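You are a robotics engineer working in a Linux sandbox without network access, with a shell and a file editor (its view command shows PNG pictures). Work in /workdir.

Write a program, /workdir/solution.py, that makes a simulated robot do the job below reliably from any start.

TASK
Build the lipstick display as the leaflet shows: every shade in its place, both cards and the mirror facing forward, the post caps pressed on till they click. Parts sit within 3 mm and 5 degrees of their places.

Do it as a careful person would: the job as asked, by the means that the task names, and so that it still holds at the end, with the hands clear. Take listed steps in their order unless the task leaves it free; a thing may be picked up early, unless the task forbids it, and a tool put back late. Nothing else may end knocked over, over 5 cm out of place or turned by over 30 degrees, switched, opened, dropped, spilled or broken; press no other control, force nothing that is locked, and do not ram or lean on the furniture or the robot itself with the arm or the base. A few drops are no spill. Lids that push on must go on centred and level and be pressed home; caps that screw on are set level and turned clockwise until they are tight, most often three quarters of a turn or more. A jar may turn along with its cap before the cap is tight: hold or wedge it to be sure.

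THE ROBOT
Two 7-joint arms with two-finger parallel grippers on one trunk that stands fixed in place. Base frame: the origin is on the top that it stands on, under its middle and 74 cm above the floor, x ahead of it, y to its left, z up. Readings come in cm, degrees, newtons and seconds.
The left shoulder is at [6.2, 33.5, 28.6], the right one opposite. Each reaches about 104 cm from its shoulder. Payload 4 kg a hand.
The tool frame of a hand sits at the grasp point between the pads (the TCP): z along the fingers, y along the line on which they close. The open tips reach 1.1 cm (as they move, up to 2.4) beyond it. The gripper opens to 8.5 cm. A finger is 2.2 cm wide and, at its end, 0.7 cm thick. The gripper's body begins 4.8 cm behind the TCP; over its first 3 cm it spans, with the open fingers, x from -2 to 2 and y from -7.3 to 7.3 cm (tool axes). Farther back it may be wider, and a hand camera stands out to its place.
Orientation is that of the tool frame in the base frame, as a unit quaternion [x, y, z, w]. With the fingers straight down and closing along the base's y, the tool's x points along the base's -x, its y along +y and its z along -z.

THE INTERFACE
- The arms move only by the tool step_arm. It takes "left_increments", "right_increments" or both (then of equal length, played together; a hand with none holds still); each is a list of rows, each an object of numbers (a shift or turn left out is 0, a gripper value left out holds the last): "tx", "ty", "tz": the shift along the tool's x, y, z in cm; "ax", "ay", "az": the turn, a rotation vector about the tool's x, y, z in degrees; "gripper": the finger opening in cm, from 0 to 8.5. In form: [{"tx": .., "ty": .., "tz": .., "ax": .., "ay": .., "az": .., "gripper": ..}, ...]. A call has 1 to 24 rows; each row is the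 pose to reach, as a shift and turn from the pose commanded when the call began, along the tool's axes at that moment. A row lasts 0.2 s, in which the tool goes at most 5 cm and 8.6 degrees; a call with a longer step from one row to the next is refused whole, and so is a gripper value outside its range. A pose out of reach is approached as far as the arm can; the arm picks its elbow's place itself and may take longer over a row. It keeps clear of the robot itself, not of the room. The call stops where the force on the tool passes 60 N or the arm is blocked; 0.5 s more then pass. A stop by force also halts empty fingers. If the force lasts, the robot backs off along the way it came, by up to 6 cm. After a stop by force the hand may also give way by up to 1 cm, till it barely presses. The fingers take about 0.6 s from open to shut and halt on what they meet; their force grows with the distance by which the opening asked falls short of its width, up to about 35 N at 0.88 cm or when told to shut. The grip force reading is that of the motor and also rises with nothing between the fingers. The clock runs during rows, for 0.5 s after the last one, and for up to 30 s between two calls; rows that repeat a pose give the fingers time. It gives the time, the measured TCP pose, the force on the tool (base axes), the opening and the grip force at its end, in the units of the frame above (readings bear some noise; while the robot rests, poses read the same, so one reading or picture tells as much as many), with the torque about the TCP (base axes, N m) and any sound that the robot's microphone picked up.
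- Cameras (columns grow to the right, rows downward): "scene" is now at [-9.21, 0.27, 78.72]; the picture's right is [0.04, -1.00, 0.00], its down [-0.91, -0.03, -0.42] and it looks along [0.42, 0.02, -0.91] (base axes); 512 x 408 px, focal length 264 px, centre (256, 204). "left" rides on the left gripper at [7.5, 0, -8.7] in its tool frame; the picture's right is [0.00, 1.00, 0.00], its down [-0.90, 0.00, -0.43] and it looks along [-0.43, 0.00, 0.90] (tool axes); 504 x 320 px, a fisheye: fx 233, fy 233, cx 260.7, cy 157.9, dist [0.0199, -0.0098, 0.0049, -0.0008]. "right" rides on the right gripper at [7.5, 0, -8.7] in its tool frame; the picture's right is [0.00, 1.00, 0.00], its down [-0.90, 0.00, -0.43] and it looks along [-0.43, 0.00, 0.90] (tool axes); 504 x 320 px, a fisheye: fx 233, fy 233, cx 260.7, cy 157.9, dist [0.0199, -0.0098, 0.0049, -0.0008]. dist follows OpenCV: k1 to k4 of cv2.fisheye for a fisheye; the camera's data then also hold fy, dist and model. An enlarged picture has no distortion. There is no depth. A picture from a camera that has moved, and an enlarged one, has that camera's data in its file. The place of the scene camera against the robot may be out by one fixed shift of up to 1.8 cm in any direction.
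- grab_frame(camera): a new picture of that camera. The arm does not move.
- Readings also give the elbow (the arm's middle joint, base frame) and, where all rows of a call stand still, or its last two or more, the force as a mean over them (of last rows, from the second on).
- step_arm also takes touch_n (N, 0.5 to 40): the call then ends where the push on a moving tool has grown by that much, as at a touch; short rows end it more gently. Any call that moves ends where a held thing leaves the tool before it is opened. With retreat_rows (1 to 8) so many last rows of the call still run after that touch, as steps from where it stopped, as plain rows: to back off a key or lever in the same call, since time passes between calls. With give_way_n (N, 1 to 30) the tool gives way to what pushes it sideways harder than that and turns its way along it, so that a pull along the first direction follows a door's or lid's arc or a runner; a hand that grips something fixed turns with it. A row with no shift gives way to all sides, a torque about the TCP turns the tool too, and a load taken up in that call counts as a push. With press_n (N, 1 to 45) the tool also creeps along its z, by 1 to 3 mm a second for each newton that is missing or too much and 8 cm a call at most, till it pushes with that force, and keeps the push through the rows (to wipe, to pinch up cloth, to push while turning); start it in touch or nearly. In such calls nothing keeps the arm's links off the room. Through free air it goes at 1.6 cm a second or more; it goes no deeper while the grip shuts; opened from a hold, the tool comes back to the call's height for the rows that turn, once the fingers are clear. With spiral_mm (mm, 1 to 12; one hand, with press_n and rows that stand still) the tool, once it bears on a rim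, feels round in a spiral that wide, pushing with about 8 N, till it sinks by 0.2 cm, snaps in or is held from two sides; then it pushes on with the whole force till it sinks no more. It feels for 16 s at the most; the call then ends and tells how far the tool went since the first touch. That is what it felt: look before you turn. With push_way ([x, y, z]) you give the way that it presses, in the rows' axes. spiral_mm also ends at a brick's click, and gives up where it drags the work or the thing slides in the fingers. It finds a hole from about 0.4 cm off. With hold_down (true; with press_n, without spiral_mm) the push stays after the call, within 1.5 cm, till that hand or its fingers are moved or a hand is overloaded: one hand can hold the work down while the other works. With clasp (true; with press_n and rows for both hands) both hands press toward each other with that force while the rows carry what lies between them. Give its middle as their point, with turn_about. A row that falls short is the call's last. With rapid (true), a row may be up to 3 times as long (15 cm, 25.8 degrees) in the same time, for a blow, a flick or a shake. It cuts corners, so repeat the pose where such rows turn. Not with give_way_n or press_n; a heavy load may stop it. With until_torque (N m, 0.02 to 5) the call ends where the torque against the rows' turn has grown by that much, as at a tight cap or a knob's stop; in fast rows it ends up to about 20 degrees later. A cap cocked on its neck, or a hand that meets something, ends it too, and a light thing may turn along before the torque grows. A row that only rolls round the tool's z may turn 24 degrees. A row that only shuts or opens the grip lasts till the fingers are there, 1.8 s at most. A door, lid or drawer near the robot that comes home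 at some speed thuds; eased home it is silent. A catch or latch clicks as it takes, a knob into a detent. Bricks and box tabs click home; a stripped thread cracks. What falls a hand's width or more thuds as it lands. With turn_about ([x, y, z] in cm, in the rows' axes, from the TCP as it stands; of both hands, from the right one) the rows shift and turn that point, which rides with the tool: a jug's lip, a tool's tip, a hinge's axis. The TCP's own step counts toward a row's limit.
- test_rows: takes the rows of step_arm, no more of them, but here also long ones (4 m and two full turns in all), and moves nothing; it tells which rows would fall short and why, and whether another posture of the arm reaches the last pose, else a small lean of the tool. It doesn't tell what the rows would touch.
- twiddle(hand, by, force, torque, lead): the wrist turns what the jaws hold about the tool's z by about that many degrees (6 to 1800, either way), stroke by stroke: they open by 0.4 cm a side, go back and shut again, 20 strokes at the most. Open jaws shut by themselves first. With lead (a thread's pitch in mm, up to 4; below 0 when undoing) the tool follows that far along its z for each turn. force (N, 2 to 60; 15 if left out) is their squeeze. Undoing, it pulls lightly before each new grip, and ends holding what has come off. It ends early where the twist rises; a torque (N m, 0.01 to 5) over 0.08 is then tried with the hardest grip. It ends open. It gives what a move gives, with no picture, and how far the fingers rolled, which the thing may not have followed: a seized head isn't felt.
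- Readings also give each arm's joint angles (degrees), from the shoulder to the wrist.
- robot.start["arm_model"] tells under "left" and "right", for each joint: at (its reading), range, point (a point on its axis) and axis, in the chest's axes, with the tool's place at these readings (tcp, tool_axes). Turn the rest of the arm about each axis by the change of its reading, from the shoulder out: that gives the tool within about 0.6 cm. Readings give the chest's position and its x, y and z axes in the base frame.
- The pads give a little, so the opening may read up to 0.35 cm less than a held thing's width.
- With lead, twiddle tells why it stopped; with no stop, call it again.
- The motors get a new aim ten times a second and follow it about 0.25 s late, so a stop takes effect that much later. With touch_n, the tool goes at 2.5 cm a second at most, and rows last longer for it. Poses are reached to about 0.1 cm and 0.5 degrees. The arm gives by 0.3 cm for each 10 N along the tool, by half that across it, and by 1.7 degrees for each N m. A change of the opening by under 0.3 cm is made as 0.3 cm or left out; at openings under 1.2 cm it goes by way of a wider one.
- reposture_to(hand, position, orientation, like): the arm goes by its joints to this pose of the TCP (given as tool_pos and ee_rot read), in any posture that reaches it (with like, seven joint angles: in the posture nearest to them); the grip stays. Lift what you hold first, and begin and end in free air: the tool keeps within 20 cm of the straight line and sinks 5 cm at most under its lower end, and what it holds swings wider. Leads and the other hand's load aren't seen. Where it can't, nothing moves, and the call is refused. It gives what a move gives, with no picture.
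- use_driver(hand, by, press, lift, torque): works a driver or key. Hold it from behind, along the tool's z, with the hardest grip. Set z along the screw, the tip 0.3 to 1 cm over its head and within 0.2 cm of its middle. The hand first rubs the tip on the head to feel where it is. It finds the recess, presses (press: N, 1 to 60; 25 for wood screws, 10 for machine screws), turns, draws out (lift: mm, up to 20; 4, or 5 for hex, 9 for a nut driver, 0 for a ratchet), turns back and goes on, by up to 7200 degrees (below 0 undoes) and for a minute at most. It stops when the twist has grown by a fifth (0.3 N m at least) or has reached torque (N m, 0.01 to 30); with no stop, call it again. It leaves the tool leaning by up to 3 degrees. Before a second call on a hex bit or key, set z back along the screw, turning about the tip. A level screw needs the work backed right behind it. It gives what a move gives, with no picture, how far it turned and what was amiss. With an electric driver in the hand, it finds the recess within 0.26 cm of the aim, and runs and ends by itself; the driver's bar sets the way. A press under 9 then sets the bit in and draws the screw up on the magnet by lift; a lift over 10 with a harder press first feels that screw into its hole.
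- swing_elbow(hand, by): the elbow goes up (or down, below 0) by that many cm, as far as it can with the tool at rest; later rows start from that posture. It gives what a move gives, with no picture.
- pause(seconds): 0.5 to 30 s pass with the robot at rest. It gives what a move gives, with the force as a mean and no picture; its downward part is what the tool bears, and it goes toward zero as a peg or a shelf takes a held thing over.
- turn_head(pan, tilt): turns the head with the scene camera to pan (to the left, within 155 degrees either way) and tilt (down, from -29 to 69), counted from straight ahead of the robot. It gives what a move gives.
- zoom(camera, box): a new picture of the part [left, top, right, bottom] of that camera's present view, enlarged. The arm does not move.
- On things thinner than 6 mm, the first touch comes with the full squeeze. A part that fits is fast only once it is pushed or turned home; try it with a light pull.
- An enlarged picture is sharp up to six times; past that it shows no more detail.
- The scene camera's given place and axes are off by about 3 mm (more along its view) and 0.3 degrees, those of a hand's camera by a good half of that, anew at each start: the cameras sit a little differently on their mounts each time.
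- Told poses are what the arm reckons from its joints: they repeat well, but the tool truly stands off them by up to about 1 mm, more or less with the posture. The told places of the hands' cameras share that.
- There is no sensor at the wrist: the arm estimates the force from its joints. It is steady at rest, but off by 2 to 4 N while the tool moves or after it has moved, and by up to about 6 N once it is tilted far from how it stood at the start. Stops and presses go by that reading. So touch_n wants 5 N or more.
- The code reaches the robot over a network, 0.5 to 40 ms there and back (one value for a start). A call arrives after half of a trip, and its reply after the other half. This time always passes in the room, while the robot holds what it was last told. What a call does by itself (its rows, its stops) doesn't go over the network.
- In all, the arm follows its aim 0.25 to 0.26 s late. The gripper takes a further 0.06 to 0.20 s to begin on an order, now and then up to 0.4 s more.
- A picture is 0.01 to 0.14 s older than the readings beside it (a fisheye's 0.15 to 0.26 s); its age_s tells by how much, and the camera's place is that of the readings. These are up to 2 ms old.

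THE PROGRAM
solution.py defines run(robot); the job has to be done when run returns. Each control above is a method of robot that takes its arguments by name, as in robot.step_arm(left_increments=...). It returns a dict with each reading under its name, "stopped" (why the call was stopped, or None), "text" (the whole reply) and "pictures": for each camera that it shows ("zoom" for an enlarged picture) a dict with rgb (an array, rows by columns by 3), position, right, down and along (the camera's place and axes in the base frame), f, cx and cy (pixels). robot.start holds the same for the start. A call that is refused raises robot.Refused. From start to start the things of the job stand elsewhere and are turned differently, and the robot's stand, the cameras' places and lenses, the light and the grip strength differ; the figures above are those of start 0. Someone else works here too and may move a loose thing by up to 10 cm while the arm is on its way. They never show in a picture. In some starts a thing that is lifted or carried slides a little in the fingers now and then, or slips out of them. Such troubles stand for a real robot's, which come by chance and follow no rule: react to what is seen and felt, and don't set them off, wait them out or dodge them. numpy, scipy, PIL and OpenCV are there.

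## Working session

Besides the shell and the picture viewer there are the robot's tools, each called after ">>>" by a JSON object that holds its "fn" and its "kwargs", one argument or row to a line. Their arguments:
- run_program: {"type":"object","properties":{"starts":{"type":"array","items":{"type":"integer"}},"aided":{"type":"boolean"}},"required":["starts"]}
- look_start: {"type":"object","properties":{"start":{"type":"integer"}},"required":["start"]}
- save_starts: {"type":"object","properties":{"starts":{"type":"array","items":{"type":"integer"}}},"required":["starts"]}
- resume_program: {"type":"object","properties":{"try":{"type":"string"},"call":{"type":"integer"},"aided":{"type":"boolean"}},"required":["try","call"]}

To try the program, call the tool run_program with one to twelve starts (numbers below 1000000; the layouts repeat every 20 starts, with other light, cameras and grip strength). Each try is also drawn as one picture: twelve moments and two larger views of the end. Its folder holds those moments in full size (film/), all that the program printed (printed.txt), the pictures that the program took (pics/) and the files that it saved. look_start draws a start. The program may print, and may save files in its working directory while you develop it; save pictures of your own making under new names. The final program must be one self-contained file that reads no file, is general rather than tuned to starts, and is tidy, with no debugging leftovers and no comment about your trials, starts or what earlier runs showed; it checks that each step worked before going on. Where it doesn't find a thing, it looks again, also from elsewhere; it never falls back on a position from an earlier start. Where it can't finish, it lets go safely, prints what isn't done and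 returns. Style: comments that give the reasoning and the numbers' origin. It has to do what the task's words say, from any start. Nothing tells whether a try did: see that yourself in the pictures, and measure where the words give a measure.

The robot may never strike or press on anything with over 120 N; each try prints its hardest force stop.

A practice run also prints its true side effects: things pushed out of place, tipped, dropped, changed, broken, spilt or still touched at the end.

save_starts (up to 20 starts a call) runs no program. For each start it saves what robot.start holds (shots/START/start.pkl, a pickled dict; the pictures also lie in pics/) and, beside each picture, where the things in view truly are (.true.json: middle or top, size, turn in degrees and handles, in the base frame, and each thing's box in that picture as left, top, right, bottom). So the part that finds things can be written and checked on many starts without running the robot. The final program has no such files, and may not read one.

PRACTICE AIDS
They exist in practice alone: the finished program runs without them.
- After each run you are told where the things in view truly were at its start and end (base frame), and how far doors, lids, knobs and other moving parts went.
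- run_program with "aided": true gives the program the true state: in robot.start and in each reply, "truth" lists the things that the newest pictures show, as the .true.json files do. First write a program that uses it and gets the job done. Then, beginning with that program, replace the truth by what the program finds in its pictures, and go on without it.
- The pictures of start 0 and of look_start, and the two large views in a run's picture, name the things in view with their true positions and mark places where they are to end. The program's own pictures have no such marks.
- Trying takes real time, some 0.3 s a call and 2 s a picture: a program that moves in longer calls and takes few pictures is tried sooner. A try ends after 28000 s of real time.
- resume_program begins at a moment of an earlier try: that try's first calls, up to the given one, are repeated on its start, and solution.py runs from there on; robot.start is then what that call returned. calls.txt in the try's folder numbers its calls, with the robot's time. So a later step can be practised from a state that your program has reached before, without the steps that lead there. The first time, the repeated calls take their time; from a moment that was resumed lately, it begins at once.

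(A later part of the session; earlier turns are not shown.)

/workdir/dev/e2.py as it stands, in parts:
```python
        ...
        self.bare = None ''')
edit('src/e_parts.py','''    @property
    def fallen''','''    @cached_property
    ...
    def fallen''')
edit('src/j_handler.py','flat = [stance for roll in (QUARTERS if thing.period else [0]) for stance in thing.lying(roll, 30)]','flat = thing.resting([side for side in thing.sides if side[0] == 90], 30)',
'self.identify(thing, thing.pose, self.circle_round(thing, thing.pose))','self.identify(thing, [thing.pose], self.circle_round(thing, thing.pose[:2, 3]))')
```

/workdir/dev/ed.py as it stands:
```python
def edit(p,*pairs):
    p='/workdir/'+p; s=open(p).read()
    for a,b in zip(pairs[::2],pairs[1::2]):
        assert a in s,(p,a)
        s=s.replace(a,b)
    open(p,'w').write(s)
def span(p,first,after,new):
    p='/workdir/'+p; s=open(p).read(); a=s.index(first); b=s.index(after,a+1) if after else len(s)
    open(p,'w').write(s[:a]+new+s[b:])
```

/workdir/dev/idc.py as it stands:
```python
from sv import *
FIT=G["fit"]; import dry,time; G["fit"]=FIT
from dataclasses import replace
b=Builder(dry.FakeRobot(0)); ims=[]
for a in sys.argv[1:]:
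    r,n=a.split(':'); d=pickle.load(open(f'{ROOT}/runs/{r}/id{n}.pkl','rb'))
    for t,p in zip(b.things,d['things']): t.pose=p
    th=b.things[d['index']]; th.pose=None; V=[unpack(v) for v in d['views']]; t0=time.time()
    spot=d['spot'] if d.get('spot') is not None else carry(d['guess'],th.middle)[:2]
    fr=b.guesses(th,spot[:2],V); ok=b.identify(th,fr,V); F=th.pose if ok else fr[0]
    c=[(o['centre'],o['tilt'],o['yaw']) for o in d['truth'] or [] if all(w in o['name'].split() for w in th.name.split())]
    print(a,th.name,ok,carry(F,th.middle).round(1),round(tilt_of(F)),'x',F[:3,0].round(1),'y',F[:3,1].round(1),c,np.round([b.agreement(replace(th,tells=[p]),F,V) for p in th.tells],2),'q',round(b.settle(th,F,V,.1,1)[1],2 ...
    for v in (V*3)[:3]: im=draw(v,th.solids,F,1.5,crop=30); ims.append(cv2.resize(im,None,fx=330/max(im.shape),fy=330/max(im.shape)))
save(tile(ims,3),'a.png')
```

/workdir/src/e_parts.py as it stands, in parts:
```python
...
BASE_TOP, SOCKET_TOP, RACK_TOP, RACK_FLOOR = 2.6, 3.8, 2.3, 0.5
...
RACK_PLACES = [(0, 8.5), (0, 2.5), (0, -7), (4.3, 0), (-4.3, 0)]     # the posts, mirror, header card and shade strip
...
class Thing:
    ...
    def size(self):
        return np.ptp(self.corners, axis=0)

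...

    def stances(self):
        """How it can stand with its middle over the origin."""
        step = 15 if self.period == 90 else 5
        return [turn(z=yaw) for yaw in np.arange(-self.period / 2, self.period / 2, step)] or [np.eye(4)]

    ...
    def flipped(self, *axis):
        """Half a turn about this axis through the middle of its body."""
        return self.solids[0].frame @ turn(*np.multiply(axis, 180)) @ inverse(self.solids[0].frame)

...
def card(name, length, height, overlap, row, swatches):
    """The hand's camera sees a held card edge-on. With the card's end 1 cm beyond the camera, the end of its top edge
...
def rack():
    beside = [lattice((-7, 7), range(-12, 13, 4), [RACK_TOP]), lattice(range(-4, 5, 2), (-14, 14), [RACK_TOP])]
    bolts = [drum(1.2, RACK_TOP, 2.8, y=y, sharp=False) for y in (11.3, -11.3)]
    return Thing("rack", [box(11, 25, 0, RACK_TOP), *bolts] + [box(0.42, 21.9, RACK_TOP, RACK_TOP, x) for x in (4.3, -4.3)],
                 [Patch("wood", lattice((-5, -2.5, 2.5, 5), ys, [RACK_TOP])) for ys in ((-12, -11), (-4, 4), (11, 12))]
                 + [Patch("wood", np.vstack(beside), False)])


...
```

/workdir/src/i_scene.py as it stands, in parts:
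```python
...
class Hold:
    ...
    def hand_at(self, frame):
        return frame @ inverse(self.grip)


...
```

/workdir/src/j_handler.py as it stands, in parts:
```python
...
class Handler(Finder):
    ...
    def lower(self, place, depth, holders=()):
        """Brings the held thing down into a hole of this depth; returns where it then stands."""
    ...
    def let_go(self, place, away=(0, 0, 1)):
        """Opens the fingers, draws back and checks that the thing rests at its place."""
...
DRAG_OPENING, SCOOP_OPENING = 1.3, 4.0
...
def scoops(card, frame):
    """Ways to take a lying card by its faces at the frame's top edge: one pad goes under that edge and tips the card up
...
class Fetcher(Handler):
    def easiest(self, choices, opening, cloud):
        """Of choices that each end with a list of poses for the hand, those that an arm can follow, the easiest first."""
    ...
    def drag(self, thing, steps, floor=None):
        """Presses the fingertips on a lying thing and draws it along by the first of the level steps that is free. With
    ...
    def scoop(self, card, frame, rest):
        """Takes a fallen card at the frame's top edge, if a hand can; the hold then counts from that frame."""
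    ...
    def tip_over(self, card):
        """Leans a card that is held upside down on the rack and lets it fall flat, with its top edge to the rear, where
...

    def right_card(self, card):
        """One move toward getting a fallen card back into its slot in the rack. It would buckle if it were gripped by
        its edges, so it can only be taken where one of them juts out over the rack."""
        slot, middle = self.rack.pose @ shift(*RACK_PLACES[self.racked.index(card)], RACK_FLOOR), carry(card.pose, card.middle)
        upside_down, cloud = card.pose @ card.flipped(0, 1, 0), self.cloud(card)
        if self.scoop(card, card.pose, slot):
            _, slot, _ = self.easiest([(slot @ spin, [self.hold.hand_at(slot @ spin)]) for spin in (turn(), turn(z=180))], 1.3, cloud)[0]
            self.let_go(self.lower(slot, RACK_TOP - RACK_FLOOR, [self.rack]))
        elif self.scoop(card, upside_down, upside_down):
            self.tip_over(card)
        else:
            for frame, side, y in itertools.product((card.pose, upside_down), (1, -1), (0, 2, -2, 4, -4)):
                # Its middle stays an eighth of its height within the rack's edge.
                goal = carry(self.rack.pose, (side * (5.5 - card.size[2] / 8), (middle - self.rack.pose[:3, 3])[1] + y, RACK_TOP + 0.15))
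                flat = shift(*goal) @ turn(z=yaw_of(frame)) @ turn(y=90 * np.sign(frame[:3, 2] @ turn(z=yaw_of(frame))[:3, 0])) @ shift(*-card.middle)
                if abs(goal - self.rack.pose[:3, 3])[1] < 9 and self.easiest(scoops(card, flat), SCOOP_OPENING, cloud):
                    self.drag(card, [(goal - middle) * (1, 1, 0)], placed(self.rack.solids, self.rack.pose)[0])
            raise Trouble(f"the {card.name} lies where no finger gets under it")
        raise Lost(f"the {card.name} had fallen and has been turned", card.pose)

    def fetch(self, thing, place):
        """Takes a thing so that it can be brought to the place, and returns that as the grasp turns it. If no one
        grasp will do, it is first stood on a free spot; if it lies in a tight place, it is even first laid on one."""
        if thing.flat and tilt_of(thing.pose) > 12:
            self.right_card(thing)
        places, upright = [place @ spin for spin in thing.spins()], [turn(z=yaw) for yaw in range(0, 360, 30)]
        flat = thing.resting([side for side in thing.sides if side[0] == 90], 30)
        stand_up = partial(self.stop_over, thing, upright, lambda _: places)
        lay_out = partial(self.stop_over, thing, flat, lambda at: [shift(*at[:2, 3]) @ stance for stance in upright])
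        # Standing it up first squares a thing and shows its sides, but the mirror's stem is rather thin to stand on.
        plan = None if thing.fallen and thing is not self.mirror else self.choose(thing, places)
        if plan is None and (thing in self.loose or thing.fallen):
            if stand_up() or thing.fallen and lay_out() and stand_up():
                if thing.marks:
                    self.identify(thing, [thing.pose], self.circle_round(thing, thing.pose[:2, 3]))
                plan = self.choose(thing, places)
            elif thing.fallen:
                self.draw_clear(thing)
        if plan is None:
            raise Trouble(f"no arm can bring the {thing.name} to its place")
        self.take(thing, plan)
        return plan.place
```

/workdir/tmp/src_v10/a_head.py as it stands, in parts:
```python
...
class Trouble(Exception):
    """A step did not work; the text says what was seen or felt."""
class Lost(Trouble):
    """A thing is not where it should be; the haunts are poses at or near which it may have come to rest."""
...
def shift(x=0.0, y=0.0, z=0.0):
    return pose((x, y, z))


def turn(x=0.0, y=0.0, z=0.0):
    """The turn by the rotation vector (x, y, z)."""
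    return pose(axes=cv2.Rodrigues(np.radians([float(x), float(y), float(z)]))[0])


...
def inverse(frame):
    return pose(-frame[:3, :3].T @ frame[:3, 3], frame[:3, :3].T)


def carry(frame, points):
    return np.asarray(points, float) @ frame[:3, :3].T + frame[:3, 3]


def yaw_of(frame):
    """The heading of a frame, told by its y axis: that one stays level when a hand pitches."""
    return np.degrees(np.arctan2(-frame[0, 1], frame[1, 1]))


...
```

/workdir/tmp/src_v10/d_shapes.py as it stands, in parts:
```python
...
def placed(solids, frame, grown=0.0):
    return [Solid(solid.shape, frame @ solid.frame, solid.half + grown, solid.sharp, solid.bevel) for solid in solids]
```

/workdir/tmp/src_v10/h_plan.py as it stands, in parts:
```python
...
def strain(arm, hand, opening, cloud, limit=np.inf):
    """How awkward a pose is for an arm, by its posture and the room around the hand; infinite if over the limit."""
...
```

```bash
cd /workdir; cat src/k_job.py; ls dev; cat dev/mk.sh dev/spy.py dev/resume.py dev/from.py dev/only.py dev/exp_drop2.py
```

```text
# ---------------------------------------------------------------------------------------------------------------------
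# The job
# ---------------------------------------------------------------------------------------------------------------------

ROUNDS = 8          # how often a part is tried


def stands_at(frame, place):
    return norm((frame - place)[:3, 3]) < 0.3 and tilt_of(frame) < 3


class Builder(Fetcher):
    @property
    def clicks(self):
        return sum(arm.clicks for arm in self.arms)

    def insert(self, thing, place, depth, holders):
        if not stands_at(thing.pose, place):        # one that slips out over its hole may drop in
            self.let_go(self.lower(self.fetch(thing, place), depth, holders))

    def into_base(self, thing, spot, yaw=0, rim=BASE_TOP):
        self.insert(thing, self.base.pose @ shift(*spot, FLOOR) @ turn(z=yaw), rim - FLOOR, [self.base])

    def into_riser(self, thing, hole):
        self.insert(thing, self.riser.pose @ shift(*hole, RISER_TOP - HOLE), HOLE, [self.riser])

    def slide_header(self, thing):
        left, right = (post.pose[:3, 3] for post in self.posts)
        middle = shift(*(left + right) / 2) @ turn(z=bearing_of(left - right) - 90)
        self.insert(thing, middle @ shift(z=POST_TOP - GROOVE), GROOVE, self.posts)

    def cap_post(self, thing, holder, clicks):
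        """Sets a cap on its peg and presses it with the shut fingertips till there are more clicks than before."""
        self.insert(thing, holder.pose @ shift(z=POST_TOP), PEG, [holder])
        over = level(thing.pose) @ shift(z=CAP_TOP + finger_reach(0) + 3)
        if not self.go_to_any([over @ fingers_down(yaw) for yaw in range(0, 360, 30)], 0.0):
            raise Trouble("no hand gets over the post cap")
        arm = self.working
        top = shift(z=-3) @ arm.pose
        self.move(arm, [shift(z=0.6) @ top])
        arm.touch(shift(z=-0.5) @ top)
        for force in (15, 25, 35, 45):
            if self.clicks == clicks:
                arm.press(force)
        self.move(arm, [shift(z=5) @ top], step=1.0)
        if self.clicks == clicks:
            raise Lost("the post cap did not click", thing.pose)

    def set_riser(self, thing):
        """The header card leaves no room for an upright hand over the riser's recess. So the riser goes in leaning
        forward, as deep as the recess takes it that way, and slides home when it is let go."""
        home = self.base.pose @ shift(*RISER_PLACE, FLOOR)
        if stands_at(thing.pose, home):
            return
        entry = self.base.pose @ shift(*RISER_PLACE, BASE_TOP) @ shift(x=-2.05) @ turn(y=-8.6) @ shift(2, 0, -0.85)
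        place = self.fetch(thing, entry)
        hold, arm = self.hold, self.hold.arm
        hold.rests += [home, place]
        self.travel(arm, hold.hand_at(shift(-0.5, 0, 2) @ place))
        self.regard()
        place = self.sight(place, 1, [self.base])
        self.move(arm, [hold.hand_at(shift(z=1.2) @ place)])
        arm.touch(hold.hand_at(place))
        view = self.let_go(home, (-0.2, 0, 1.2))
        found, _ = best_of(fit(thing.solids, frame, [view], (0.2, 0.1, 0.5, 2, 4, 0.3), self.screens(thing))
                           for frame in (thing.pose, entry))
        if not stands_at(found, home):
            thing.pose = found
            raise Trouble("the gloss riser has not slid home")

    def steps(self):
        """The leaflet's seven steps. Each gives its parts, each with how it goes in, and the parts that it rests on."""
        yield {post: partial(self.into_base, spot=spot, yaw=yaw, rim=SOCKET_TOP)
               for post, spot, yaw in zip(self.posts, SOCKETS, (0, 180))}, []
        yield {self.header: self.slide_header}, self.posts
        for cap, post in zip(self.caps, self.posts):
            yield {cap: partial(self.cap_post, holder=post, clicks=self.clicks)}, [self.header]
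        yield {self.riser: self.set_riser}, []
        yield {gloss: partial(self.into_riser, hole=hole) for gloss, hole in zip(self.glosses, RISER_HOLES)}, [self.riser]
        for parts in (zip((self.mirror, self.strip, self.pot), (MIRROR_PLACE, STRIP_PLACE, POT_PLACE)),
                      zip(self.lipsticks, RINGS)):
            yield {thing: partial(self.into_base, spot=spot) for thing, spot in parts}, []

    def works(self, task, thing):
        """Runs a task on a part. If it goes wrong, that is told and the hand rises clear."""
        try:
            task(thing)
            return True
        except Trouble as trouble:
            print(f"Trouble: {trouble}.")
            if isinstance(trouble, Lost):
                thing.pose, thing.haunts = None, trouble.haunts
            if (arm := self.working) and arm.pose[2, 3] < 2 * OVER_PARTS:
                arm.follow([shift(z=np.clip(arm.headroom(arm.pose), 0, 5)) @ arm.pose], step=1.0)
            return False

    def attempt(self, thing, action):
        """Tries to put in one part. After a failure the hand is freed, and lost parts are looked for at once, lest the
        hand knock them over."""
        known = [other for other in self.loose if other is not thing and other.pose is not None]
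        if thing.pose is not None and self.works(action, thing):
            self.done.add(thing)
        if self.hold:
            self.works(self.put_back, thing)
        for other in [thing] + known:
            if other.pose is None:
                self.works(self.find, other)

    def build(self):
        """Works through the steps; within one, a part that fails waits till the others are out of its way. What is
        still left at the end is tried again, as the table is clear by then."""
        self.survey()
        for parts, supports in itertools.chain(self.steps(), self.steps()):
            barred = {thing: {ROOMY: [], TIGHT: []} for thing in parts}
            for _, thing in itertools.product(range(ROUNDS), parts):
                if thing not in self.done and self.done.issuperset(supports):
                    self.barred = barred[thing]
                    self.attempt(thing, parts[thing])
        self.engage(None)


def run(robot):
    builder = Builder(robot)
    try:
        builder.build()
    except Trouble as trouble:
        print(f"Trouble: {trouble}.")
    missing = [thing.name for thing in builder.racked + builder.loose if thing not in builder.done]
    print(f"Not done: {', '.join(missing)}." if missing else "The display is built.")
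all.sh
bad1.py
bad2.py
bad5.py
base.py
brief.sh
bundle.py
cal1.py
card1.py
cfg.py
col1.py
col2.py
collect.py
d2.sh
det1.py
det2.py
det3.py
dry.py
dry2.py
dry3.py
dry4.py
dry5.py
e1.py
e2.py
e_tmp.py
ed.py
exp_card.py
exp_card2.py
exp_drop.py
exp_drop2.py
exp_post.py
exp_slip.py
fk.py
from.py
gaps.py
idc.py
idt.py
idv.py
inject.py
leaf1.py
ly1.py
ly2.py
ly3.py
ly4.py
ly5.py
ly6.py
ly7.py
m1.py
m2.py
m3.py
m4.py
meas1.py
meas2.py
meas3.py
measure_run.py
mk.sh
mont.py
nov1.py
nov2.py
nov3.py
only.py
rec.py
reg2.py
resume.py
sc1.py
slips.py
spy.py
sum.py
sv.py
sweeps.py
t1.py
t2.py
t3.py
t4.py
t5.py
t6.py
t7.py
t_plan.py
tools.py
v1.py
vf.py
#!/bin/bash
cd /workdir; cat src/*.py dev/spy.py "$@" > solution.py; python3 -m py_compile solution.py && echo ok


# ---- development logging (not part of the final program)
import sys, pickle, traceback, builtins, re, time
np.set_printoptions(precision=2, suppress=True, linewidth=200)
LOG = open('log.txt', 'w'); STATE = dict(n=0, t=0, k=0); FITS = []
def log(*a):
    builtins.print(f"[{STATE['n']} {STATE['t']:.0f}s]", *a, file=LOG, flush=True)
def print(*a):
    log('PRINT', *a)
    if any(w in str(a[0]) for w in ('Not done', 'CRASH', 'display')): builtins.print(*a)
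def ps(F): return f"{F[:3,3]} yaw {yaw_of(F):.1f} tilt {tilt_of(F):.1f}"
class Spy:
    def __init__(s, r): s._r = r
    def __getattr__(s, k):
        a = getattr(s._r, k)
        if k in ('start', 'Refused'): return a
        def f(**kw):
            r = a(**kw); STATE['n'] += 1; STATE['t'] = r.get('time', STATE['t'])
            side = kw.get('hand') or ('left' if 'left_increments' in kw else 'right')
            extra = [l for l in r['text'].split('\n') if not re.match(r'(time|left_|right_|chest|head pan|left joints allow|right joints allow)', l) and l.strip()]
            if k == 'step_arm':
                rows = kw[side + '_increments']; opts = {o: v for o, v in kw.items() if 'incr' not in o and o != 'push_way'}
                if opts or r['stopped'] or len(rows) == 1 and rows[0].get('gripper') == 0 or extra:
                    log(' step', side[0], len(rows), opts, 'pos', np.array(r[side + '_tool_pos']), 'F', np.array(r[side + '_ft_force']).round(1), np.array(r[side + '_ft_torque']), 'w', r[side + '_grip_width'], r[side + '_gripper_force'], '|', ' / '.join(extra).replace('the force on the tool changed by as much as was asked', 'TOUCH').split('; the commanded pose')[0][:300], 'HEARD' * ('heard' in r['text']))
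            elif k == 'test_rows':
                if 'every row' not in r['text']: log(' test', r['text'][:300])
            elif k in ('reposture_to',) or r.get('stopped') or k != 'zoom' and 'sound' in r['text'].lower(): log(' ', k, ' / '.join(extra)[:200], np.round(STATE.get(side, 0)), '->', np.round(r.get(side + '_joint angles', 0)), 'moved', np.array(r.get(side + '_tool_pos', 0)) - kw.get('position', 0))
            for s_ in ('left', 'right'): STATE[s_] = r.get(s_ + '_joint angles', STATE.get(s_))
            if r.get('truth'): STATE['truth'] = r['truth']
            return r
        return f
_fit = fit
def true_gap(th, F):
    if th is None or not STATE.get('truth'): return ''
    words = th.name.split(); mid = carry(F, (th.corners.min(0) + th.corners.max(0)) / 2)
    c = [o for o in STATE['truth'] if all(w in o['name'].split() for w in words)]
    if not c: return ''
    o = min(c, key=lambda o: norm(np.array(o['centre']) - mid))
    return f"TRUE gap {np.array(o['centre']) - mid} tilt {o.get('tilt')} yaw {o.get('yaw')}"
def pack(v):
    return {k: (v.rgb.astype('uint8') if k == 'rgb' else getattr(v, k)) for k in ('rgb', 'focal', 'middle', 'camera', 'hand', 'opening')}
PACKS = {}
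def fit(solids, frame, views, reach, screens=(), **kw):
    F, q = _fit(solids, frame, views, reach, screens, **kw)
    f = sys._getframe(1)
    if f.f_code.co_name == '<genexpr>': f = f.f_back
    who = f.f_code.co_name; L = f.f_locals
    th = L.get('thing') or getattr(L.get('hold'), 'thing', None)
    d = inverse(L['pads'] if who == 'regard' else frame) @ F
    if who != 'calibrate' and not (who == 'settle' and any(n in [x.name for x in traceback.extract_stack()] for n in ('guesses', 'identify', 'check_neighbours'))):
        T = F @ L['sits'] if who == 'regard' else F @ inverse(frame) @ L['guess'] if who == 'settle' else None
        who = f.f_back.f_code.co_name if who == 'settle' else who + '/' + f.f_back.f_back.f_code.co_name if who == 'regard' else who
        gap = true_gap(th, T) if T is not None else ''
        if not (who.startswith('regard') and reach[2] > 1):
            log(f' fit#{len(FITS)}', who, getattr(th, 'name', ''), 'd', d[:3, 3], turn_of(d), 'q', round(q, 2), gap)
        for v in views[:3]:
            if not hasattr(v, 'packed'): v.packed = pack(v)
        FITS.append(dict(who=who, name=getattr(th, 'name', ''), solids=[(s.shape, s.frame, s.half, s.sharp, s.bevel) for s in solids], frame=frame, result=F, reach=reach, q=q, T=T, gap=gap,
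                         screens=[(s.shape, s.frame, s.half, s.sharp, s.bevel) for s in screens], views=[v.packed for v in views[:3]]))
    return F, q
_regard = Handler.regard
def regard(self):
    h = self.hold; before = h.pose; ok = _regard(self); d = inverse(level(before) @ turn(z=yaw_of(h.arm.pose))) @ h.pose @ inverse(before) @ level(before) @ turn(z=yaw_of(h.arm.pose))
    log(' REGARD', h.thing.name, 'foot moved', d[:3, 3], turn_of(d), true_gap(h.thing, h.pose)); return ok
Handler.regard = regard
_plan_move = plan_move
def plan_move(arms, thing, *a, **kw):
    p = _plan_move(arms, thing, *a, **kw)
    if sys._getframe(1).f_code.co_name != 'choose' or not p: return p
    if p: log('PLAN', thing.name, ps(thing.pose), '->', p.arm.side, 'pick yaw', round(yaw_of(thing.pose @ p.spin @ p.grasp.hand)), 'to', p.place[:3, 3].round(), round(tilt_of(p.place)), 'put yaw', round(yaw_of(p.place @ p.grasp.hand)), 'lean', round(180 - tilt_of(p.grasp.hand)), 'cost', round(p.cost, 1))
    else: log('PLAN', thing.name, ps(thing.pose), 'none')
    return p
_calibrate = Scene.calibrate
def calibrate(self, arm, *a):
    _calibrate(self, arm, *a); d = inverse(CAMERA_MOUNT) @ arm.mount
    log('CAL', arm.side, d[:3, 3], turn_of(d), 'offset', arm.offset, 'base', ps(self.base.pose))
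Scene.calibrate = calibrate
_run = run
def run(robot):
    t0 = time.process_time(); pickle.dump(robot.start, open('start.pkl', 'wb'))
    try: _run(Spy(robot))
    except Exception: print('CRASH', traceback.format_exc()[-1500:])
    import resource; log('cpu', round(time.process_time() - t0), 'MB', resource.getrusage(resource.RUSAGE_SELF).ru_maxrss // 1000)
    pickle.dump(FITS, open('fits.pkl', 'wb'))

_find = Finder.find
def find(self, thing):
    try: _find(self, thing)
    finally:
        log('FIND', thing.name, 'none' if thing.pose is None else ps(thing.pose) + ' ' + true_gap(thing, thing.pose),
            [(o['centre'], o['tilt']) for o in STATE.get('truth', []) if all(w in o['name'].split() for w in thing.name.split())])
Finder.find = find

_identify = Finder.identify; IDS = []
def identify(self, thing, frames, views):
    ok = _identify(self, thing, frames, views)
    log(f'IDENT#{len(IDS)}', thing.name, len(views), len(frames), ps(frames[0]) if len(frames) else '', '->', ok and ps(thing.pose) + ' ' + true_gap(thing, thing.pose))
    d = dict(name=thing.name, guess=frames[0] if len(frames) else None, spot=STATE.get('spot'), ok=ok, views=[pack(v) for v in views], things=[t.pose for t in self.things], index=self.things.index(thing), truth=STATE.get('truth'))
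    pickle.dump(d, open(f'id{len(IDS)}.pkl', 'wb')); IDS.append(0)
    return ok
Finder.identify = identify
_circle_round = Finder.circle_round
def circle_round(self, thing, spot):
    STATE['spot'] = spot; log('CIRCLE', thing.name, spot); return _circle_round(self, thing, spot)
Finder.circle_round = circle_round
_travel = Scene.travel
def travel(self, arm, goal, *a):
    _travel(self, arm, goal, *a); d = inverse(goal) @ arm.pose
    if norm(d[:3, 3]) > 0.3 or norm(turn_of(d)) > 1: log(' TRAVEL off', d[:3, 3], turn_of(d))
Scene.travel = travel

_attempt = Builder.attempt
def attempt(self, thing, action):
    if not os.path.exists('views.pkl'): pickle.dump(dict(views=[pack(v) for v in self.first_views], bare=self.bare, table=self.table), open('views.pkl', 'wb'))
    pickle.dump(dict(poses=[t.pose for t in self.things], done=[self.things.index(t) for t in self.done], working=self.working and self.working.side,
                     arms=[dict(mount=a.mount, offset=a.offset, bias=a.bias, aim=a.aim, clicks=a.clicks) for a in self.arms]), open(f"state{STATE['n']}.pkl", 'wb'))
    log('ATTEMPT', thing.name); _attempt(self, thing, action)
import os
Builder.attempt = attempt

# resumes from a saved state: FROM = (run folder, call)
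def survey(self):
    folder = f'/workdir/runs/{FROM[0]}'; s = pickle.load(open(f'{folder}/state{FROM[1]}.pkl', 'rb')); v = pickle.load(open(f'{folder}/views.pkl', 'rb'))
    for t, p in zip(self.things, s['poses']): t.pose = p
    self.done = {self.things[i] for i in s['done']}
    for a, d in zip(self.arms, s['arms']):
        a.__dict__.update(d)
        if a.side == s['working']: self.working = a
    def unpack(d):
        w = View.__new__(View); w.__dict__ = dict(d); w.likenesses = {}; return w
    self.first_views, self.bare, self.table = [unpack(d) for d in v['views']], v['bare'], v['table']
Scene.survey = survey
_init = Arm.__init__
def init(self, robot, side):
    st = pickle.load(open('/workdir/shots/0/start.pkl', 'rb')) if not os.path.exists(f'/workdir/runs/{FROM[0]}/start.pkl') else pickle.load(open(f'/workdir/runs/{FROM[0]}/start.pkl', 'rb'))
    now = robot.start
    class R: start = {**st, **{k: v for k, v in now.items() if k != 'pictures'}}
    _init(self, R, side); self.robot = robot
Arm.__init__ = init
FROM=('035_start47',355)
ONLY=('header','strip')

_steps = Builder.steps
def steps(self):
    for parts, supports in _steps(self):
        yield {t: a for t, a in parts.items() if any(w in t.name for w in ONLY)}, supports
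Builder.steps = steps


RNG = np.random.default_rng(int(time.time()))
def drop(self, thing, place, depth, t):
    """carries it as lower() does and loses it t seconds into the carry"""
    place = self.fetch(thing, place); hold = self.hold; arm = hold.arm; goal = hold.hand_at(shift(z=depth + 2.5) @ place)
    way = next(ways(arm, arm.pose, goal, hand_solids(0.3) + placed(thing.solids, hold.grip), self.cloud(), ROOMY + TIGHT))
    P = [arm.pose]
    for g, step in [(way[0], 4.0)] + [(w, 1.0) for w in way[1:]]:
        n = max(int(np.ceil(rows_apart(P[-1], g, step))), 1); a = P[-1]; P += [between(a, g, (i + 1) / n) for i in range(n)]
    k = min(int(t / 0.2), len(P) - 5)
    if k > 8: arm.follow(P[1:k - 7], step=4.0); P = P[k - 8:]; k = 8
    rows = arm.rows(P[1:k + 5], arm.pose)
    for r in rows[k:]: r['gripper'] = 1.25
    arm.note(arm.call('step_arm', **{arm.side + '_increments': rows})); arm.aim = arm.pose; arm.rest(1.5)
    log('NOTE dropped', thing.name, round(t, 1), ps(hold.pose)); self.hold = None; arm.follow([shift(z=8) @ arm.pose]); return hold
def build(self):
    self.survey()
    left, right = (post.pose[:3, 3] for post in self.posts)
    drop(self, self.header, shift(*(left + right) / 2) @ shift(z=POST_TOP - GROOVE), GROOVE, RNG.uniform(0, 4.5))
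    drop(self, self.strip, self.base.pose @ shift(*STRIP_PLACE, FLOOR), 1.8, RNG.uniform(0, 4.5))
    self.travel(self.working, shift(30, 20, 32) @ fingers_down(90), WIDE)
    v = self.working.look(lattice((15, 55), (-5, 50), [0])); Image.fromarray(v.rgb).save('end.png')
    log('NOTE', [(o['name'], o['centre'], o['tilt'], o['yaw']) for o in STATE['truth'] if any(w in o['name'] for w in ('card', 'strip', 'mirror'))])
from PIL import Image
Builder.build = build
```

```bash
cd /workdir; dev/mk.sh; cd dev; cat all.sh; cat dry.py; cat inject.py cfg.py; cat brief.sh; cat ed.py
```

```text
ok
#!/bin/bash
cd /workdir/dev; export OMP_NUM_THREADS=1 OPENBLAS_NUM_THREADS=1
python3 dry.py $1 0 2 4 6 8 10 12 14 16 18 > ../tmp/d1.txt 2>&1 &
python3 dry.py $1 1 3 5 7 9 11 13 15 17 19 > ../tmp/d2.txt 2>&1; wait; cat ../tmp/d1.txt ../tmp/d2.txt | awk '{ if (NF>3) print; else n++ } END {print n, "clean"}'
# dry run of the planning on stored layouts, with no robot:  python dry.py seed_count layouts...
from sv import *
import time, itertools
from dataclasses import replace
G['print']=lambda *a:None
G['fit']=lambda solids,frame,*a:(frame,1)
class FakeRobot:
    class Refused(Exception): pass
    def __init__(s,n): s.start=pickle.load(open(f'{ROOT}/shots/0/start.pkl','rb'))
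def fake(arm):
    arm.told=arm.pose
    def follow(way,step=4,grip=None,**o):
        for h in way:
            w=arm.wrist_turn(h); arm.told=h
            if w is not None: arm.reply[arm.side+'_joint angles']=[0]*6+[-arm.sign*w]
        if grip is not None: arm.reply[arm.side+'_grip_width']=grip or arm.want
        arm.reply['stopped']=None; return None
    arm.reply=dict(arm.reply); arm.follow=follow; arm.rest=lambda *a:None; arm.reaches=lambda way:all(arm.wrist_turn(h) is not None for h in way[-1:]); arm.look_round=lambda:[]; arm.call=lambda *a,**k:None; arm.note=lambda r:None
    def press(*a,**k): arm.clicks+=1
    arm.touch=lambda g,*a:(follow([g]),True)[1]; arm.press=press; arm.raise_elbow=lambda:None; arm.want=0
class Dry(Builder):
    def look_at(s,arm,*a):
        v=type('V',(),{})(); v.hand=arm.pose; return v
    def settle(s,thing,guess,*a,**k): return guess,1
    def identify(s,*a): return True
    def circle_round(s,*a): return []
    def regard(s): return True
    def sight(s,place,*a): return place
    def level_out(s,*a): pass
    def overhang(s): return 0
    def check_hold(s): pass
    def sink(s,aim,depth): s.hold.arm.follow([s.hold.hand_at(aim)]); return True
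    def take(s,thing,plan):
        plan.arm.want=plan.grasp.width; s.line+=f" {plan.arm.side[0]}{180-tilt_of(plan.grasp.hand):.0f}:{plan.cost:.0f}"; s.takes+=1; super().take(thing,plan)
def setup(n,seed=0):
    b=Dry(FakeRobot(0)); [fake(a) for a in b.arms]; b.line=''; b.takes=0
    big=pickle.load(open(f'{ROOT}/tmp/big{n}.pkl','rb')); sm=pickle.load(open(f'{ROOT}/tmp/small{n}.pkl','rb'))
    b.base.pose,b.rack.pose,b.leaflet.pose=big['base'],big['rack'],big['leaflet']; b.fill_rack()
    for t in b.loose: t.pose=sm[t.name+str(int(t is b.caps[1]))]
    f=f'{ROOT}/tmp/bare{n}.npy'
    if not os.path.exists(f): np.save(f,Chart([v for s,v in survey(n)[0]],TABLE_LOW,TABLE_HIGH).layer('bare',0))
    b.bare=np.load(f)
    rng=np.random.default_rng(seed); b0=[replace(t) for t in b.things]
    for t in b.loose if seed else ():
        for _ in range(30):
            a=rng.uniform(0,2*np.pi); P=shift(*rng.uniform(3,10)*np.array([np.cos(a),np.sin(a)]))@t.pose@turn(z=rng.uniform(-20,20))
            if clearance(t.solids,shift(z=.2)@P,b.cloud(t),2.1)>2 and -8<P[0,3]<60 and abs(P[1,3])<68: t.pose=P; break
    feet=cloud_of(b0); b.table=cv2.convexHull(feet[feet[:,2]<1,:2].astype('float32'))
    for a in b.arms: a.follow([shift(z=36-a.pose[2,3])@a.pose]); b.working=None; b.park(a)
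    return b
if __name__=='__main__':
  for seed in map(int,sys.argv[1].split(',')):
    for n in map(int,sys.argv[2:]):
        t0=time.time(); b=setup(n,seed)
        def pr(t): b.line+=f' [{t}]'
        G['print']=pr; b.survey=lambda:None; b.build()
        miss=[t.name for t in b.racked+b.loose if t not in b.done]
        if miss: b.line+=f' [MISSING {miss}]'
        if b.takes>19: b.line+=f' [takes {b.takes}]'
        print(n,seed,b.line if os.environ.get('V') else ''.join(__import__('re').findall(r'\[.*?\]',b.line)),round(time.time()-t0),flush=True)


# drops on purpose, to practise the recovery
DROPPED = set(); RNG = np.random.default_rng(SEED)
_move = Scene.move
def move(self, arm, way, **options):
    h = self.hold
    if h and len(way) > 3 and sys._getframe(1).f_code.co_name == 'travel' and h.thing not in DROPPED and any(w in h.thing.name for w in WHICH):
        DROPPED.add(h.thing); k = max(int(len(way) * RNG.uniform(*SHARE)), 1)
        if k > 1: arm.follow(way[:k - 1], step=1.0)
        start = arm.pose; rows = arm.rows([between(start, way[k - 1], s / 4) for s in range(1, 9)], start)
        for r in rows[3:]: r['gripper'] = h.width + 0.8
        arm.note(arm.call('step_arm', **{arm.side + '_increments': rows})); arm.aim = arm.pose; arm.squeeze(0)
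        log('NOTE dropped', h.thing.name, ps(h.pose)); self.check_hold()
    _move(self, arm, way, **options)
Scene.move = move
_steps = Builder.steps
def steps(self):
    for parts, supports in _steps(self):
        yield {t: a for t, a in parts.items() if not any(w in t.name for w in SKIP)}, supports
Builder.steps = steps
ROUNDS = 2
SEED=1; WHICH=('post','mirror','pink gloss','red gloss','pot','red lip','purple lip'); SHARE=(0.05,0.5); SKIP=('strip','orange','beige','purple gloss','pink lip','brown')
#!/bin/bash
for f in /workdir/runs/$1*/log.txt; do echo "== $(basename $(dirname $f))"; grep -h "Trouble\|FIND\|NOTE\|CRASH\|cpu\|none\|TRAVEL\|thud" $f | sed 's/  */ /g' | cut -c1-${2:-150}; done
def edit(p,*pairs):
    p='/workdir/'+p; s=open(p).read()
    for a,b in zip(pairs[::2],pairs[1::2]):
        assert a in s,(p,a)
        s=s.replace(a,b)
    open(p,'w').write(s)
def span(p,first,after,new):
    p='/workdir/'+p; s=open(p).read(); a=s.index(first); b=s.index(after,a+1) if after else len(s)
    open(p,'w').write(s[:a]+new+s[b:])
```

```bash
cd /workdir/dev; time python3 idc.py 035_start45:0 035_start45:1 033_start37:0 033_start37:1 2>&1 | tail -20
```

```text
035_start45:0 header card True [50.4 51.6  1.6] 109 x [-0.3 -0.  -0.9] y [-0.  1. -0.] [([50.3, 51.6, 1.4], 111, -90.0)] [0.92 1.   1.  ] q 0.78 15
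035_start45:1 header card True [50.3 51.6  1.4] 111 x [-0.4  0.  -0.9] y [-0.  1.  0.] [([50.3, 51.6, 1.4], 111, -90.0)] [0.93 1.   1.  ] q 0.88 15
033_start37:0 header card True [26.6 29.9  0.1] 91 x [-0.  0. -1.] y [-0.  1.  0.] [([26.7, 30.1, 0.2], 90, -90.0)] [0.83 1.   1.  ] q 0.79 14
033_start37:1 shade strip True [17.  25.2  0.2] 90 x [ 0. -0. -1.] y [-0.  1. -0.] [([17.1, 25.1, 0.2], 90, -90.0)] [0.95 1.   1.  ] q 0.79 11
real	0m56.474s
user	1m44.361s
sys	0m0.229s
```

```bash
cd /workdir; ls runs/035_start45/ | head -40; cat > dev/from.py <<'E'
FROM=('035_start45',332)
ONLY=('header',)
E
dev/mk.sh dev/from.py dev/resume.py dev/only.py; ls runs | tail -12; (cd dev; nohup ./all.sh 0 > ../tmp/all0.txt 2>&1 &)
```

```text
calls.txt
film
film.png
fits.pkl
id0.pkl
id1.pkl
id10.pkl
id2.pkl
id3.pkl
id4.pkl
id5.pkl
id6.pkl
id7.pkl
id8.pkl
id9.pkl
log.txt
pics
printed.txt
solution.py
start.pkl
state1139.pkl
state1350.pkl
state1398.pkl
state1448.pkl
state1486.pkl
state1687.pkl
state1732.pkl
state1780.pkl
state1818.pkl
state1858.pkl
state1905.pkl
state1906.pkl
state2023.pkl
state2024.pkl
state243.pkl
state292.pkl
state332.pkl
state533.pkl
state581.pkl
state775.pkl
ok
034_start44
035_start45
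035_start46
035_start47
036_start46
037_start46
038_start46
039_start46
040_start46
041_start46
042_start46
043_start47
```

>>> {"fn": "resume_program", "kwargs": {
  "try": "035_start45",
  "call": 332,
  "aided": true
}}

```text
start 45: the program ran to its end; ended at 484 s after 116 calls; force stops 0; side effects: none; picture: runs/044_start45/film.png
truly, at the start (base frame, cm): grooved post middle [42.0, 60.0, 8.9], turned -90.0 degrees; grooved post middle [42.0, 54.0, 8.9], turned -90.0 degrees; header card middle [46.3, 51.5, 4.0], turned -90.0 degrees; shade strip middle [37.7, 51.5, 2.4], turned -90.0 degrees; round mirror middle [42.0, 44.5, 6.6], turned -90.0 degrees; gloss riser middle [18.3, 67.0, 2.2], turned 136.0 degrees; wand pot middle [27.2, 44.0, 3.4], turned 89.0 degrees; red tester lipstick middle [46.7, 26.9, 3.6], turned 51.0 degrees; orange tester lipstick middle [19.3, 24.0, 3.6], turned -165.0 degrees; pink tester lipstick middle [21.8, -14.1, 3.6], turned 5.0 degrees; purple tester lipstick middle [21.1, -0.1, 3.6], turned 21.0 degrees; beige tester lipstick middle [19.2, -29.3, 3.6], turned 44.0 degrees; brown tester lipstick middle [15.9, 19.0, 3.6], turned 107.0 degrees; pink tester gloss middle [46.2, -4.5, 3.9], turned -71.0 degrees; orange tester gloss middle [28.8, -23.8, 3.9], turned -58.0 degrees; red tester gloss middle [36.4, -8.4, 3.9], turned -107.0 degrees
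truly, at the end (base frame, cm): grooved post middle [39.2, 30.5, 9.2], turned -90.0 degrees; grooved post middle [39.2, 7.5, 9.2], turned 90.0 degrees; header card middle [39.2, 19.1, 13.1], turned -90.0 degrees; shade strip middle [37.7, 51.5, 2.4], turned -90.0 degrees; round mirror middle [42.0, 44.5, 6.6], turned -90.0 degrees; gloss riser middle [18.3, 67.0, 2.2], turned 136.0 degrees; wand pot middle [27.2, 44.0, 3.4], turned 89.0 degrees; red tester lipstick middle [46.7, 26.9, 3.6], turned 51.0 degrees; orange tester lipstick middle [19.3, 24.0, 3.6], turned -165.0 degrees; pink tester lipstick middle [21.8, -14.1, 3.6], turned 5.0 degrees; purple tester lipstick middle [21.1, -0.1, 3.6], turned 21.0 degrees; beige tester lipstick middle [19.2, -29.3, 3.6], turned 44.0 degrees; brown tester lipstick middle [15.9, 19.0, 3.6], turned 107.0 degrees; pink tester gloss middle [46.2, -4.5, 3.9], turned -71.0 degrees; orange tester gloss middle [28.8, -23.8, 3.9], turned -58.0 degrees; red tester gloss middle [36.4, -8.4, 3.9], turned -107.0 degrees
Not done: mirror, shade strip, gloss riser, pink gloss, orange gloss, red gloss, purple gloss, red lipstick, orange lipstick, pink lipstick, purple lipstick, beige lipstick, brown lipstick, wand pot, post cap, post cap.
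```

```bash
cd /workdir; cat tmp/all0.txt; cut -c1-220 runs/044_start45/log.txt | head -70
```

```text
4 0 [Trouble: the left arm finds no free way.][takes 21] 25
6 0 [takes 20] 7
9 0 [takes 20] 15
13 0 [takes 20] 8
19 0 [takes 20] 6
15 clean
[0 0s] ATTEMPT header card
[0 0s] PLAN header card [46.22 51.59  0.5 ] yaw 0.0 tilt 0.0 -> left pick yaw -90 to [39. 19. 10.] 0 put yaw -90 lean 0 cost 2.0
[10 375s]  fit#0 look_again header card d [-0.09 -0.03  0.  ] [0.   0.   0.04] q 0.96 TRUE gap [0.05 0.   0.  ] tilt 0 yaw -90.0
[12 379s]  step l 13 {'touch_n': 8} pos [46.34 53.89  5.86] F [ 0.5 -1.1  1.6] [ 0.11  0.08 -0.02] w 2.33 0.0 |  
[14 380s]  fit#1 look_again header card d [-0.    0.01  0.  ] [0.   0.   0.03] q 0.93 TRUE gap [0.05 0.01 0.  ] tilt 0 yaw -90.0
[16 382s]  step l 1 {} pos [46.35 53.87  5.79] F [ 1.5  1.9 -1. ] [-0.24  0.14 -0.17] w 0.32 29.3 |  
[18 383s]  fit#2 take header card d [-0.01 -0.03  0.  ] [0. 0. 0.] q 0.95 TRUE gap [0.02 0.02 0.  ] tilt 0 yaw -90.0
[22 387s] PRINT Trouble: the header card has slipped out of the fingers.
[23 387s]  step l 5 {} pos [46.38 53.86 13.83] F [0.5 0.4 0. ] [-0.16  0.16 -0.01] w 0.0 25.1 | stopped in row 1 (left hand): the held thing left the tool 
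[23 387s] CIRCLE header card [46.28 51.48]
[47 403s] IDENT#0 header card 3 1 [46.28 51.48  0.5 ] yaw 0.1 tilt 0.0 -> [46.24 51.56  0.56] yaw 0.1 tilt 1.4 TRUE gap [ 0.04 -0.03 -0.06] tilt 1 yaw -90.0
[47 403s] FIND header card [46.24 51.56  0.56] yaw 0.1 tilt 1.4 TRUE gap [ 0.04 -0.03 -0.06] tilt 1 yaw -90.0 [([46.2, 51.5, 4.0], 1)]
[47 403s] ATTEMPT header card
[47 403s] PLAN header card [46.24 51.56  0.56] yaw 0.1 tilt 1.4 -> left pick yaw -90 to [39. 19. 10.] 0 put yaw -90 lean 8 cost 2.4
[56 411s]  fit#3 look_again header card d [-0.03 -0.02  0.  ] [0.   0.   0.04] q 0.9 TRUE gap [ 0.01 -0.   -0.06] tilt 1 yaw -90.0
[58 415s]  step l 14 {'touch_n': 8} pos [46.14 53.43  5.78] F [ 1.6  0.7 -1.7] [-0.2   0.37 -0.11] w 2.28 0.1 |  
[60 416s]  fit#4 look_again header card d [-0.03  0.01  0.  ] [ 0.    0.   -0.02] q 0.93 TRUE gap [ 0.02  0.03 -0.06] tilt 1 yaw -90.0
[62 418s]  step l 1 {} pos [46.25 53.45  5.81] F [ 1.3  0.9 -1.4] [-0.3   0.32 -0.23] w 0.29 30.1 |  
[64 419s]  fit#5 take header card d [ 0.01 -0.01  0.  ] [0. 0. 0.] q 0.97 TRUE gap [ 0.11  0.02 -0.06] tilt 1 yaw -90.0
[73 434s]  fit#6 regard/lower header card d [0.   0.02 0.  ] [-0.01  0.   -0.1 ] q 0.67 TRUE gap [ 0.08  0.07 -1.41] tilt 0 yaw -90.0
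[73 434s]  REGARD header card foot moved [ 0.02  0.05 -0.04] [ 0.05  0.01 -0.1 ] TRUE gap [ 0.08  0.07 -1.41] tilt 0 yaw -90.0
[74 434s]  fit#7 sight header card d [0.01 0.   0.  ] [ 0.    0.   -0.09] q 0.81 
[76 439s]  step l 24 {'touch_n': 8} pos [38.58 21.06 23.53] F [-0.3 -0.7  0. ] [-0.09  0.06 -0.07] w 0.29 29.7 | stopped in row 18 (left hand): TOUCH 
[78 440s] PRINT header card levelled at [-0.06  0.01  1.54] 0.0 4.21
[82 445s]  step l 10 {'touch_n': 8} pos [38.56 21.04 23.54] F [2.2 1.  0.3] [-0.25  0.49 -0.09] w 0.29 29.6 | stopped in row 10 (left hand): TOUCH 
[84 446s] PRINT header card levelled at [-0.05 -0.02 -0.07] 0.0 2.68
[89 449s]  fit#8 regard/lower header card d [ 0.   -0.03  0.  ] [ 0.01  0.   -0.02] q 0.7 TRUE gap [0.07 0.09 0.01] tilt 0 yaw -90.0
[89 449s]  REGARD header card foot moved [-0.    0.03  0.04] [0.04 0.07 0.03] TRUE gap [0.07 0.09 0.01] tilt 0 yaw -90.0
[90 449s]  fit#9 sight header card d [0.02 0.   0.  ] [ 0.  0. -0.] q 0.85 
[93 454s]  step l 19 {'touch_n': 6} pos [39.13 21.02 22.03] F [1.4 1.6 0.4] [-0.33  0.24 -0.1 ] w 0.29 29.9 |  
[95 460s]  step l 24 {'touch_n': 6} pos [39.22 21.05 17.26] F [1.2 2.5 0.6] [-0.39  0.26 -0.08] w 0.29 30.1 |  
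[96 462s]  step l 8 {'touch_n': 6} pos [39.26 21.02 16.35] F [1.9 1.1 1.1] [-0.14  0.35 -0.15] w 0.29 29.7 | stopped in row 8 (left hand): TOUCH 
[98 463s]  fit#10 regard/sink header card d [ 0.   -0.01  0.  ] [ 0.   -0.   -0.02] q 0.97 TRUE gap [ 0.05  0.06 -0.02] tilt 0 yaw -90.0
[98 463s]  REGARD header card foot moved [-0.01 -0.01 -0.03] [ 0.08 -0.05 -0.01] TRUE gap [ 0.05  0.06 -0.02] tilt 0 yaw -90.0
[98 463s] PRINT header card foot at [0.03 0.01 0.02] 0.03
[109 472s]  fit#11 look_again header card d [-0.   -0.05  0.  ] [ 0.    0.   -0.03] q 0.82 TRUE gap [ 0.03  0.06 -0.  ] tilt 0 yaw -90.0
[114 482s]   reposture_to  [-55.  13.  49.  86. -10.  86.  14.] -> [-86.  10.   8.  85.  -2.  85.   4.] moved [-0.03 -0.04 -0.02]
[116 484s] PRINT Not done: mirror, shade strip, gloss riser, pink gloss, orange gloss, red gloss, purple gloss, red lipstick, orange lipstick, pink lipstick, purple lipstick, beige lipstick, brown lipstick, wand pot, pos
[116 484s] cpu 2 MB 175
```

```bash
cd /workdir/dev; cat > e_tmp.py <<'E'
from ed import *
span('src/j_handler.py','    def right_card(self, card):','    def fetch(self, thing, place):','''    def draw_to_edge(self, card):
        """Drags a card that lies on the rack till one of its long edges juts out over the rack's side."""
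        cloud, top = self.cloud(card), placed(self.rack.solids, self.rack.pose)[0]
        middle = carry(card.pose, card.middle)
        along = carry(inverse(self.rack.pose), middle)[1]
        for frame, side, slide in itertools.product((card.pose, card.upside_down), (1, -1), (0, 2, -2, 4, -4)):
            # Its middle stays an eighth of its height within the rack's edge.
            goal = carry(self.rack.pose, (side * (top.half[0] - card.size[2] / 8), along + slide, RACK_TOP + 0.15))
            heading = turn(z=yaw_of(frame))
            flat = shift(*goal) @ heading @ turn(y=90 * np.sign(frame[:3, 2] @ heading[:3, 0])) @ shift(*-card.middle)
            if abs(along + slide) < 9 and self.easiest(scoops(card, flat), SCOOP_OPENING, cloud):
                self.drag(card, [(goal - middle) * (1, 1, 0)], top)

    def right_card(self, card):
        """One move toward getting a fallen card back into its slot in the rack. It would buckle if it were gripped by
        its edges, so it can only be taken where a finger gets under one of them."""
        slot = self.rack.pose @ shift(*RACK_PLACES[self.racked.index(card)], RACK_FLOOR)
        if self.scoop(card, card.pose, slot):
            hold, cloud = self.hold, self.cloud()
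            slot = min((slot, slot @ turn(z=180)), key=lambda way: strain(hold.arm, hold.hand_at(way), 1.3, cloud))
            self.let_go(self.lower(slot, RACK_TOP - RACK_FLOOR, [self.rack]))
        elif self.scoop(card, card.upside_down, card.upside_down):
            self.tip_over(card)
        else:
            self.draw_to_edge(card)
            raise Trouble(f"the {card.name} lies where no finger gets under it")
        raise Lost(f"the {card.name} had fallen and has been turned", card.pose)

''')
edit('src/e_parts.py','''    def stances(self):''','''    @property
    def upside_down(self):
        return self.pose @ self.flipped(0, 1, 0)

    def stances(self):''')
E
python3 e_tmp.py; cd ..; cat > dev/from.py <<'E'
FROM=('035_start46',355)
ONLY=('header',)
SEED=3; WHICH=('header',); SHARE=(0.0,0.1); SKIP=()
E
sed -i 's/^ROUNDS = 2$//' dev/inject.py
dev/mk.sh dev/from.py dev/resume.py dev/only.py dev/inject.py; grep -h "NOTE" runs/03[6-9]*/log.txt runs/04[0-2]*/log.txt | cut -c1-260
```

```text
ok
[21 407s] NOTE dropped header card 1.7 [42.18 26.08 20.15] yaw 0.0 tilt 0.4
[45 431s] NOTE dropped shade strip 0.8 [33.34 28.81 20.12] yaw 0.0 tilt 0.4
[53 441s] NOTE [('header card', [40.4, 28.3, 2.5], 90, -79.0), ('shade strip', [35.3, 31.4, 2.7], 87, -96.0), ('round mirror', [37.0, 24.5, 6.6], 0, -91.0)]
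[21 406s] NOTE dropped header card 0.9 [41.9  29.3  20.11] yaw 0.1 tilt 0.5
[45 429s] NOTE dropped shade strip 0.7 [33.27 29.63 20.1 ] yaw 0.1 tilt 0.5
[54 439s] NOTE [('header card', [41.4, 31.5, 4.0], 2, -90.0), ('shade strip', [34.7, 31.5, 2.5], 90, -90.0), ('round mirror', [37.0, 24.5, 6.6], 0, -90.0)]
[22 409s] NOTE dropped header card 2.6 [42.43 21.87 20.12] yaw 0.0 tilt 0.5
[46 432s] NOTE dropped shade strip 1.4 [33.65 27.07 19.99] yaw 0.1 tilt 0.6
[54 441s] NOTE [('header card', [40.9, 26.4, 2.5], 90, -85.0), ('shade strip', [28.1, 29.5, 0.2], 90, -90.0), ('round mirror', [37.0, 24.5, 6.6], 0, -90.0)]
[21 406s] NOTE dropped header card 0.7 [41.62 30.13 20.12] yaw 0.0 tilt 0.5
[46 433s] NOTE dropped shade strip 4.2 [32.68 16.14 20.16] yaw -0.0 tilt 0.5
[54 442s] NOTE [('header card', [45.4, 31.3, 1.4], 111, -90.0), ('shade strip', [33.4, 19.0, 11.6], 48, -90.0), ('round mirror', [37.0, 24.5, 6.6], 0, -90.0)]
[22 409s] NOTE dropped header card 3.2 [42.29 19.34 20.24] yaw 0.1 tilt 0.6
[46 434s] NOTE dropped shade strip 1.7 [33.94 25.62 20.02] yaw 0.1 tilt 0.5
[55 445s] NOTE [('header card', [41.0, 24.4, 2.5], 90, -90.0), ('shade strip', [34.8, 27.8, 2.5], 90, -94.0), ('round mirror', [37.0, 24.5, 6.6], 0, -90.0)]
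[21 406s] NOTE dropped header card 0.0 [41.38 31.58 16.9 ] yaw -0.1 tilt 0.5
[46 430s] NOTE dropped shade strip 2.6 [33.83 21.75 19.93] yaw 0.0 tilt 0.5
[55 441s] NOTE [('header card', [41.3, 31.5, 4.0], 0, -90.0), ('shade strip', [34.7, 23.7, 2.6], 90, -90.0), ('round mirror', [37.0, 24.5, 6.6], 0, -90.0)]
```

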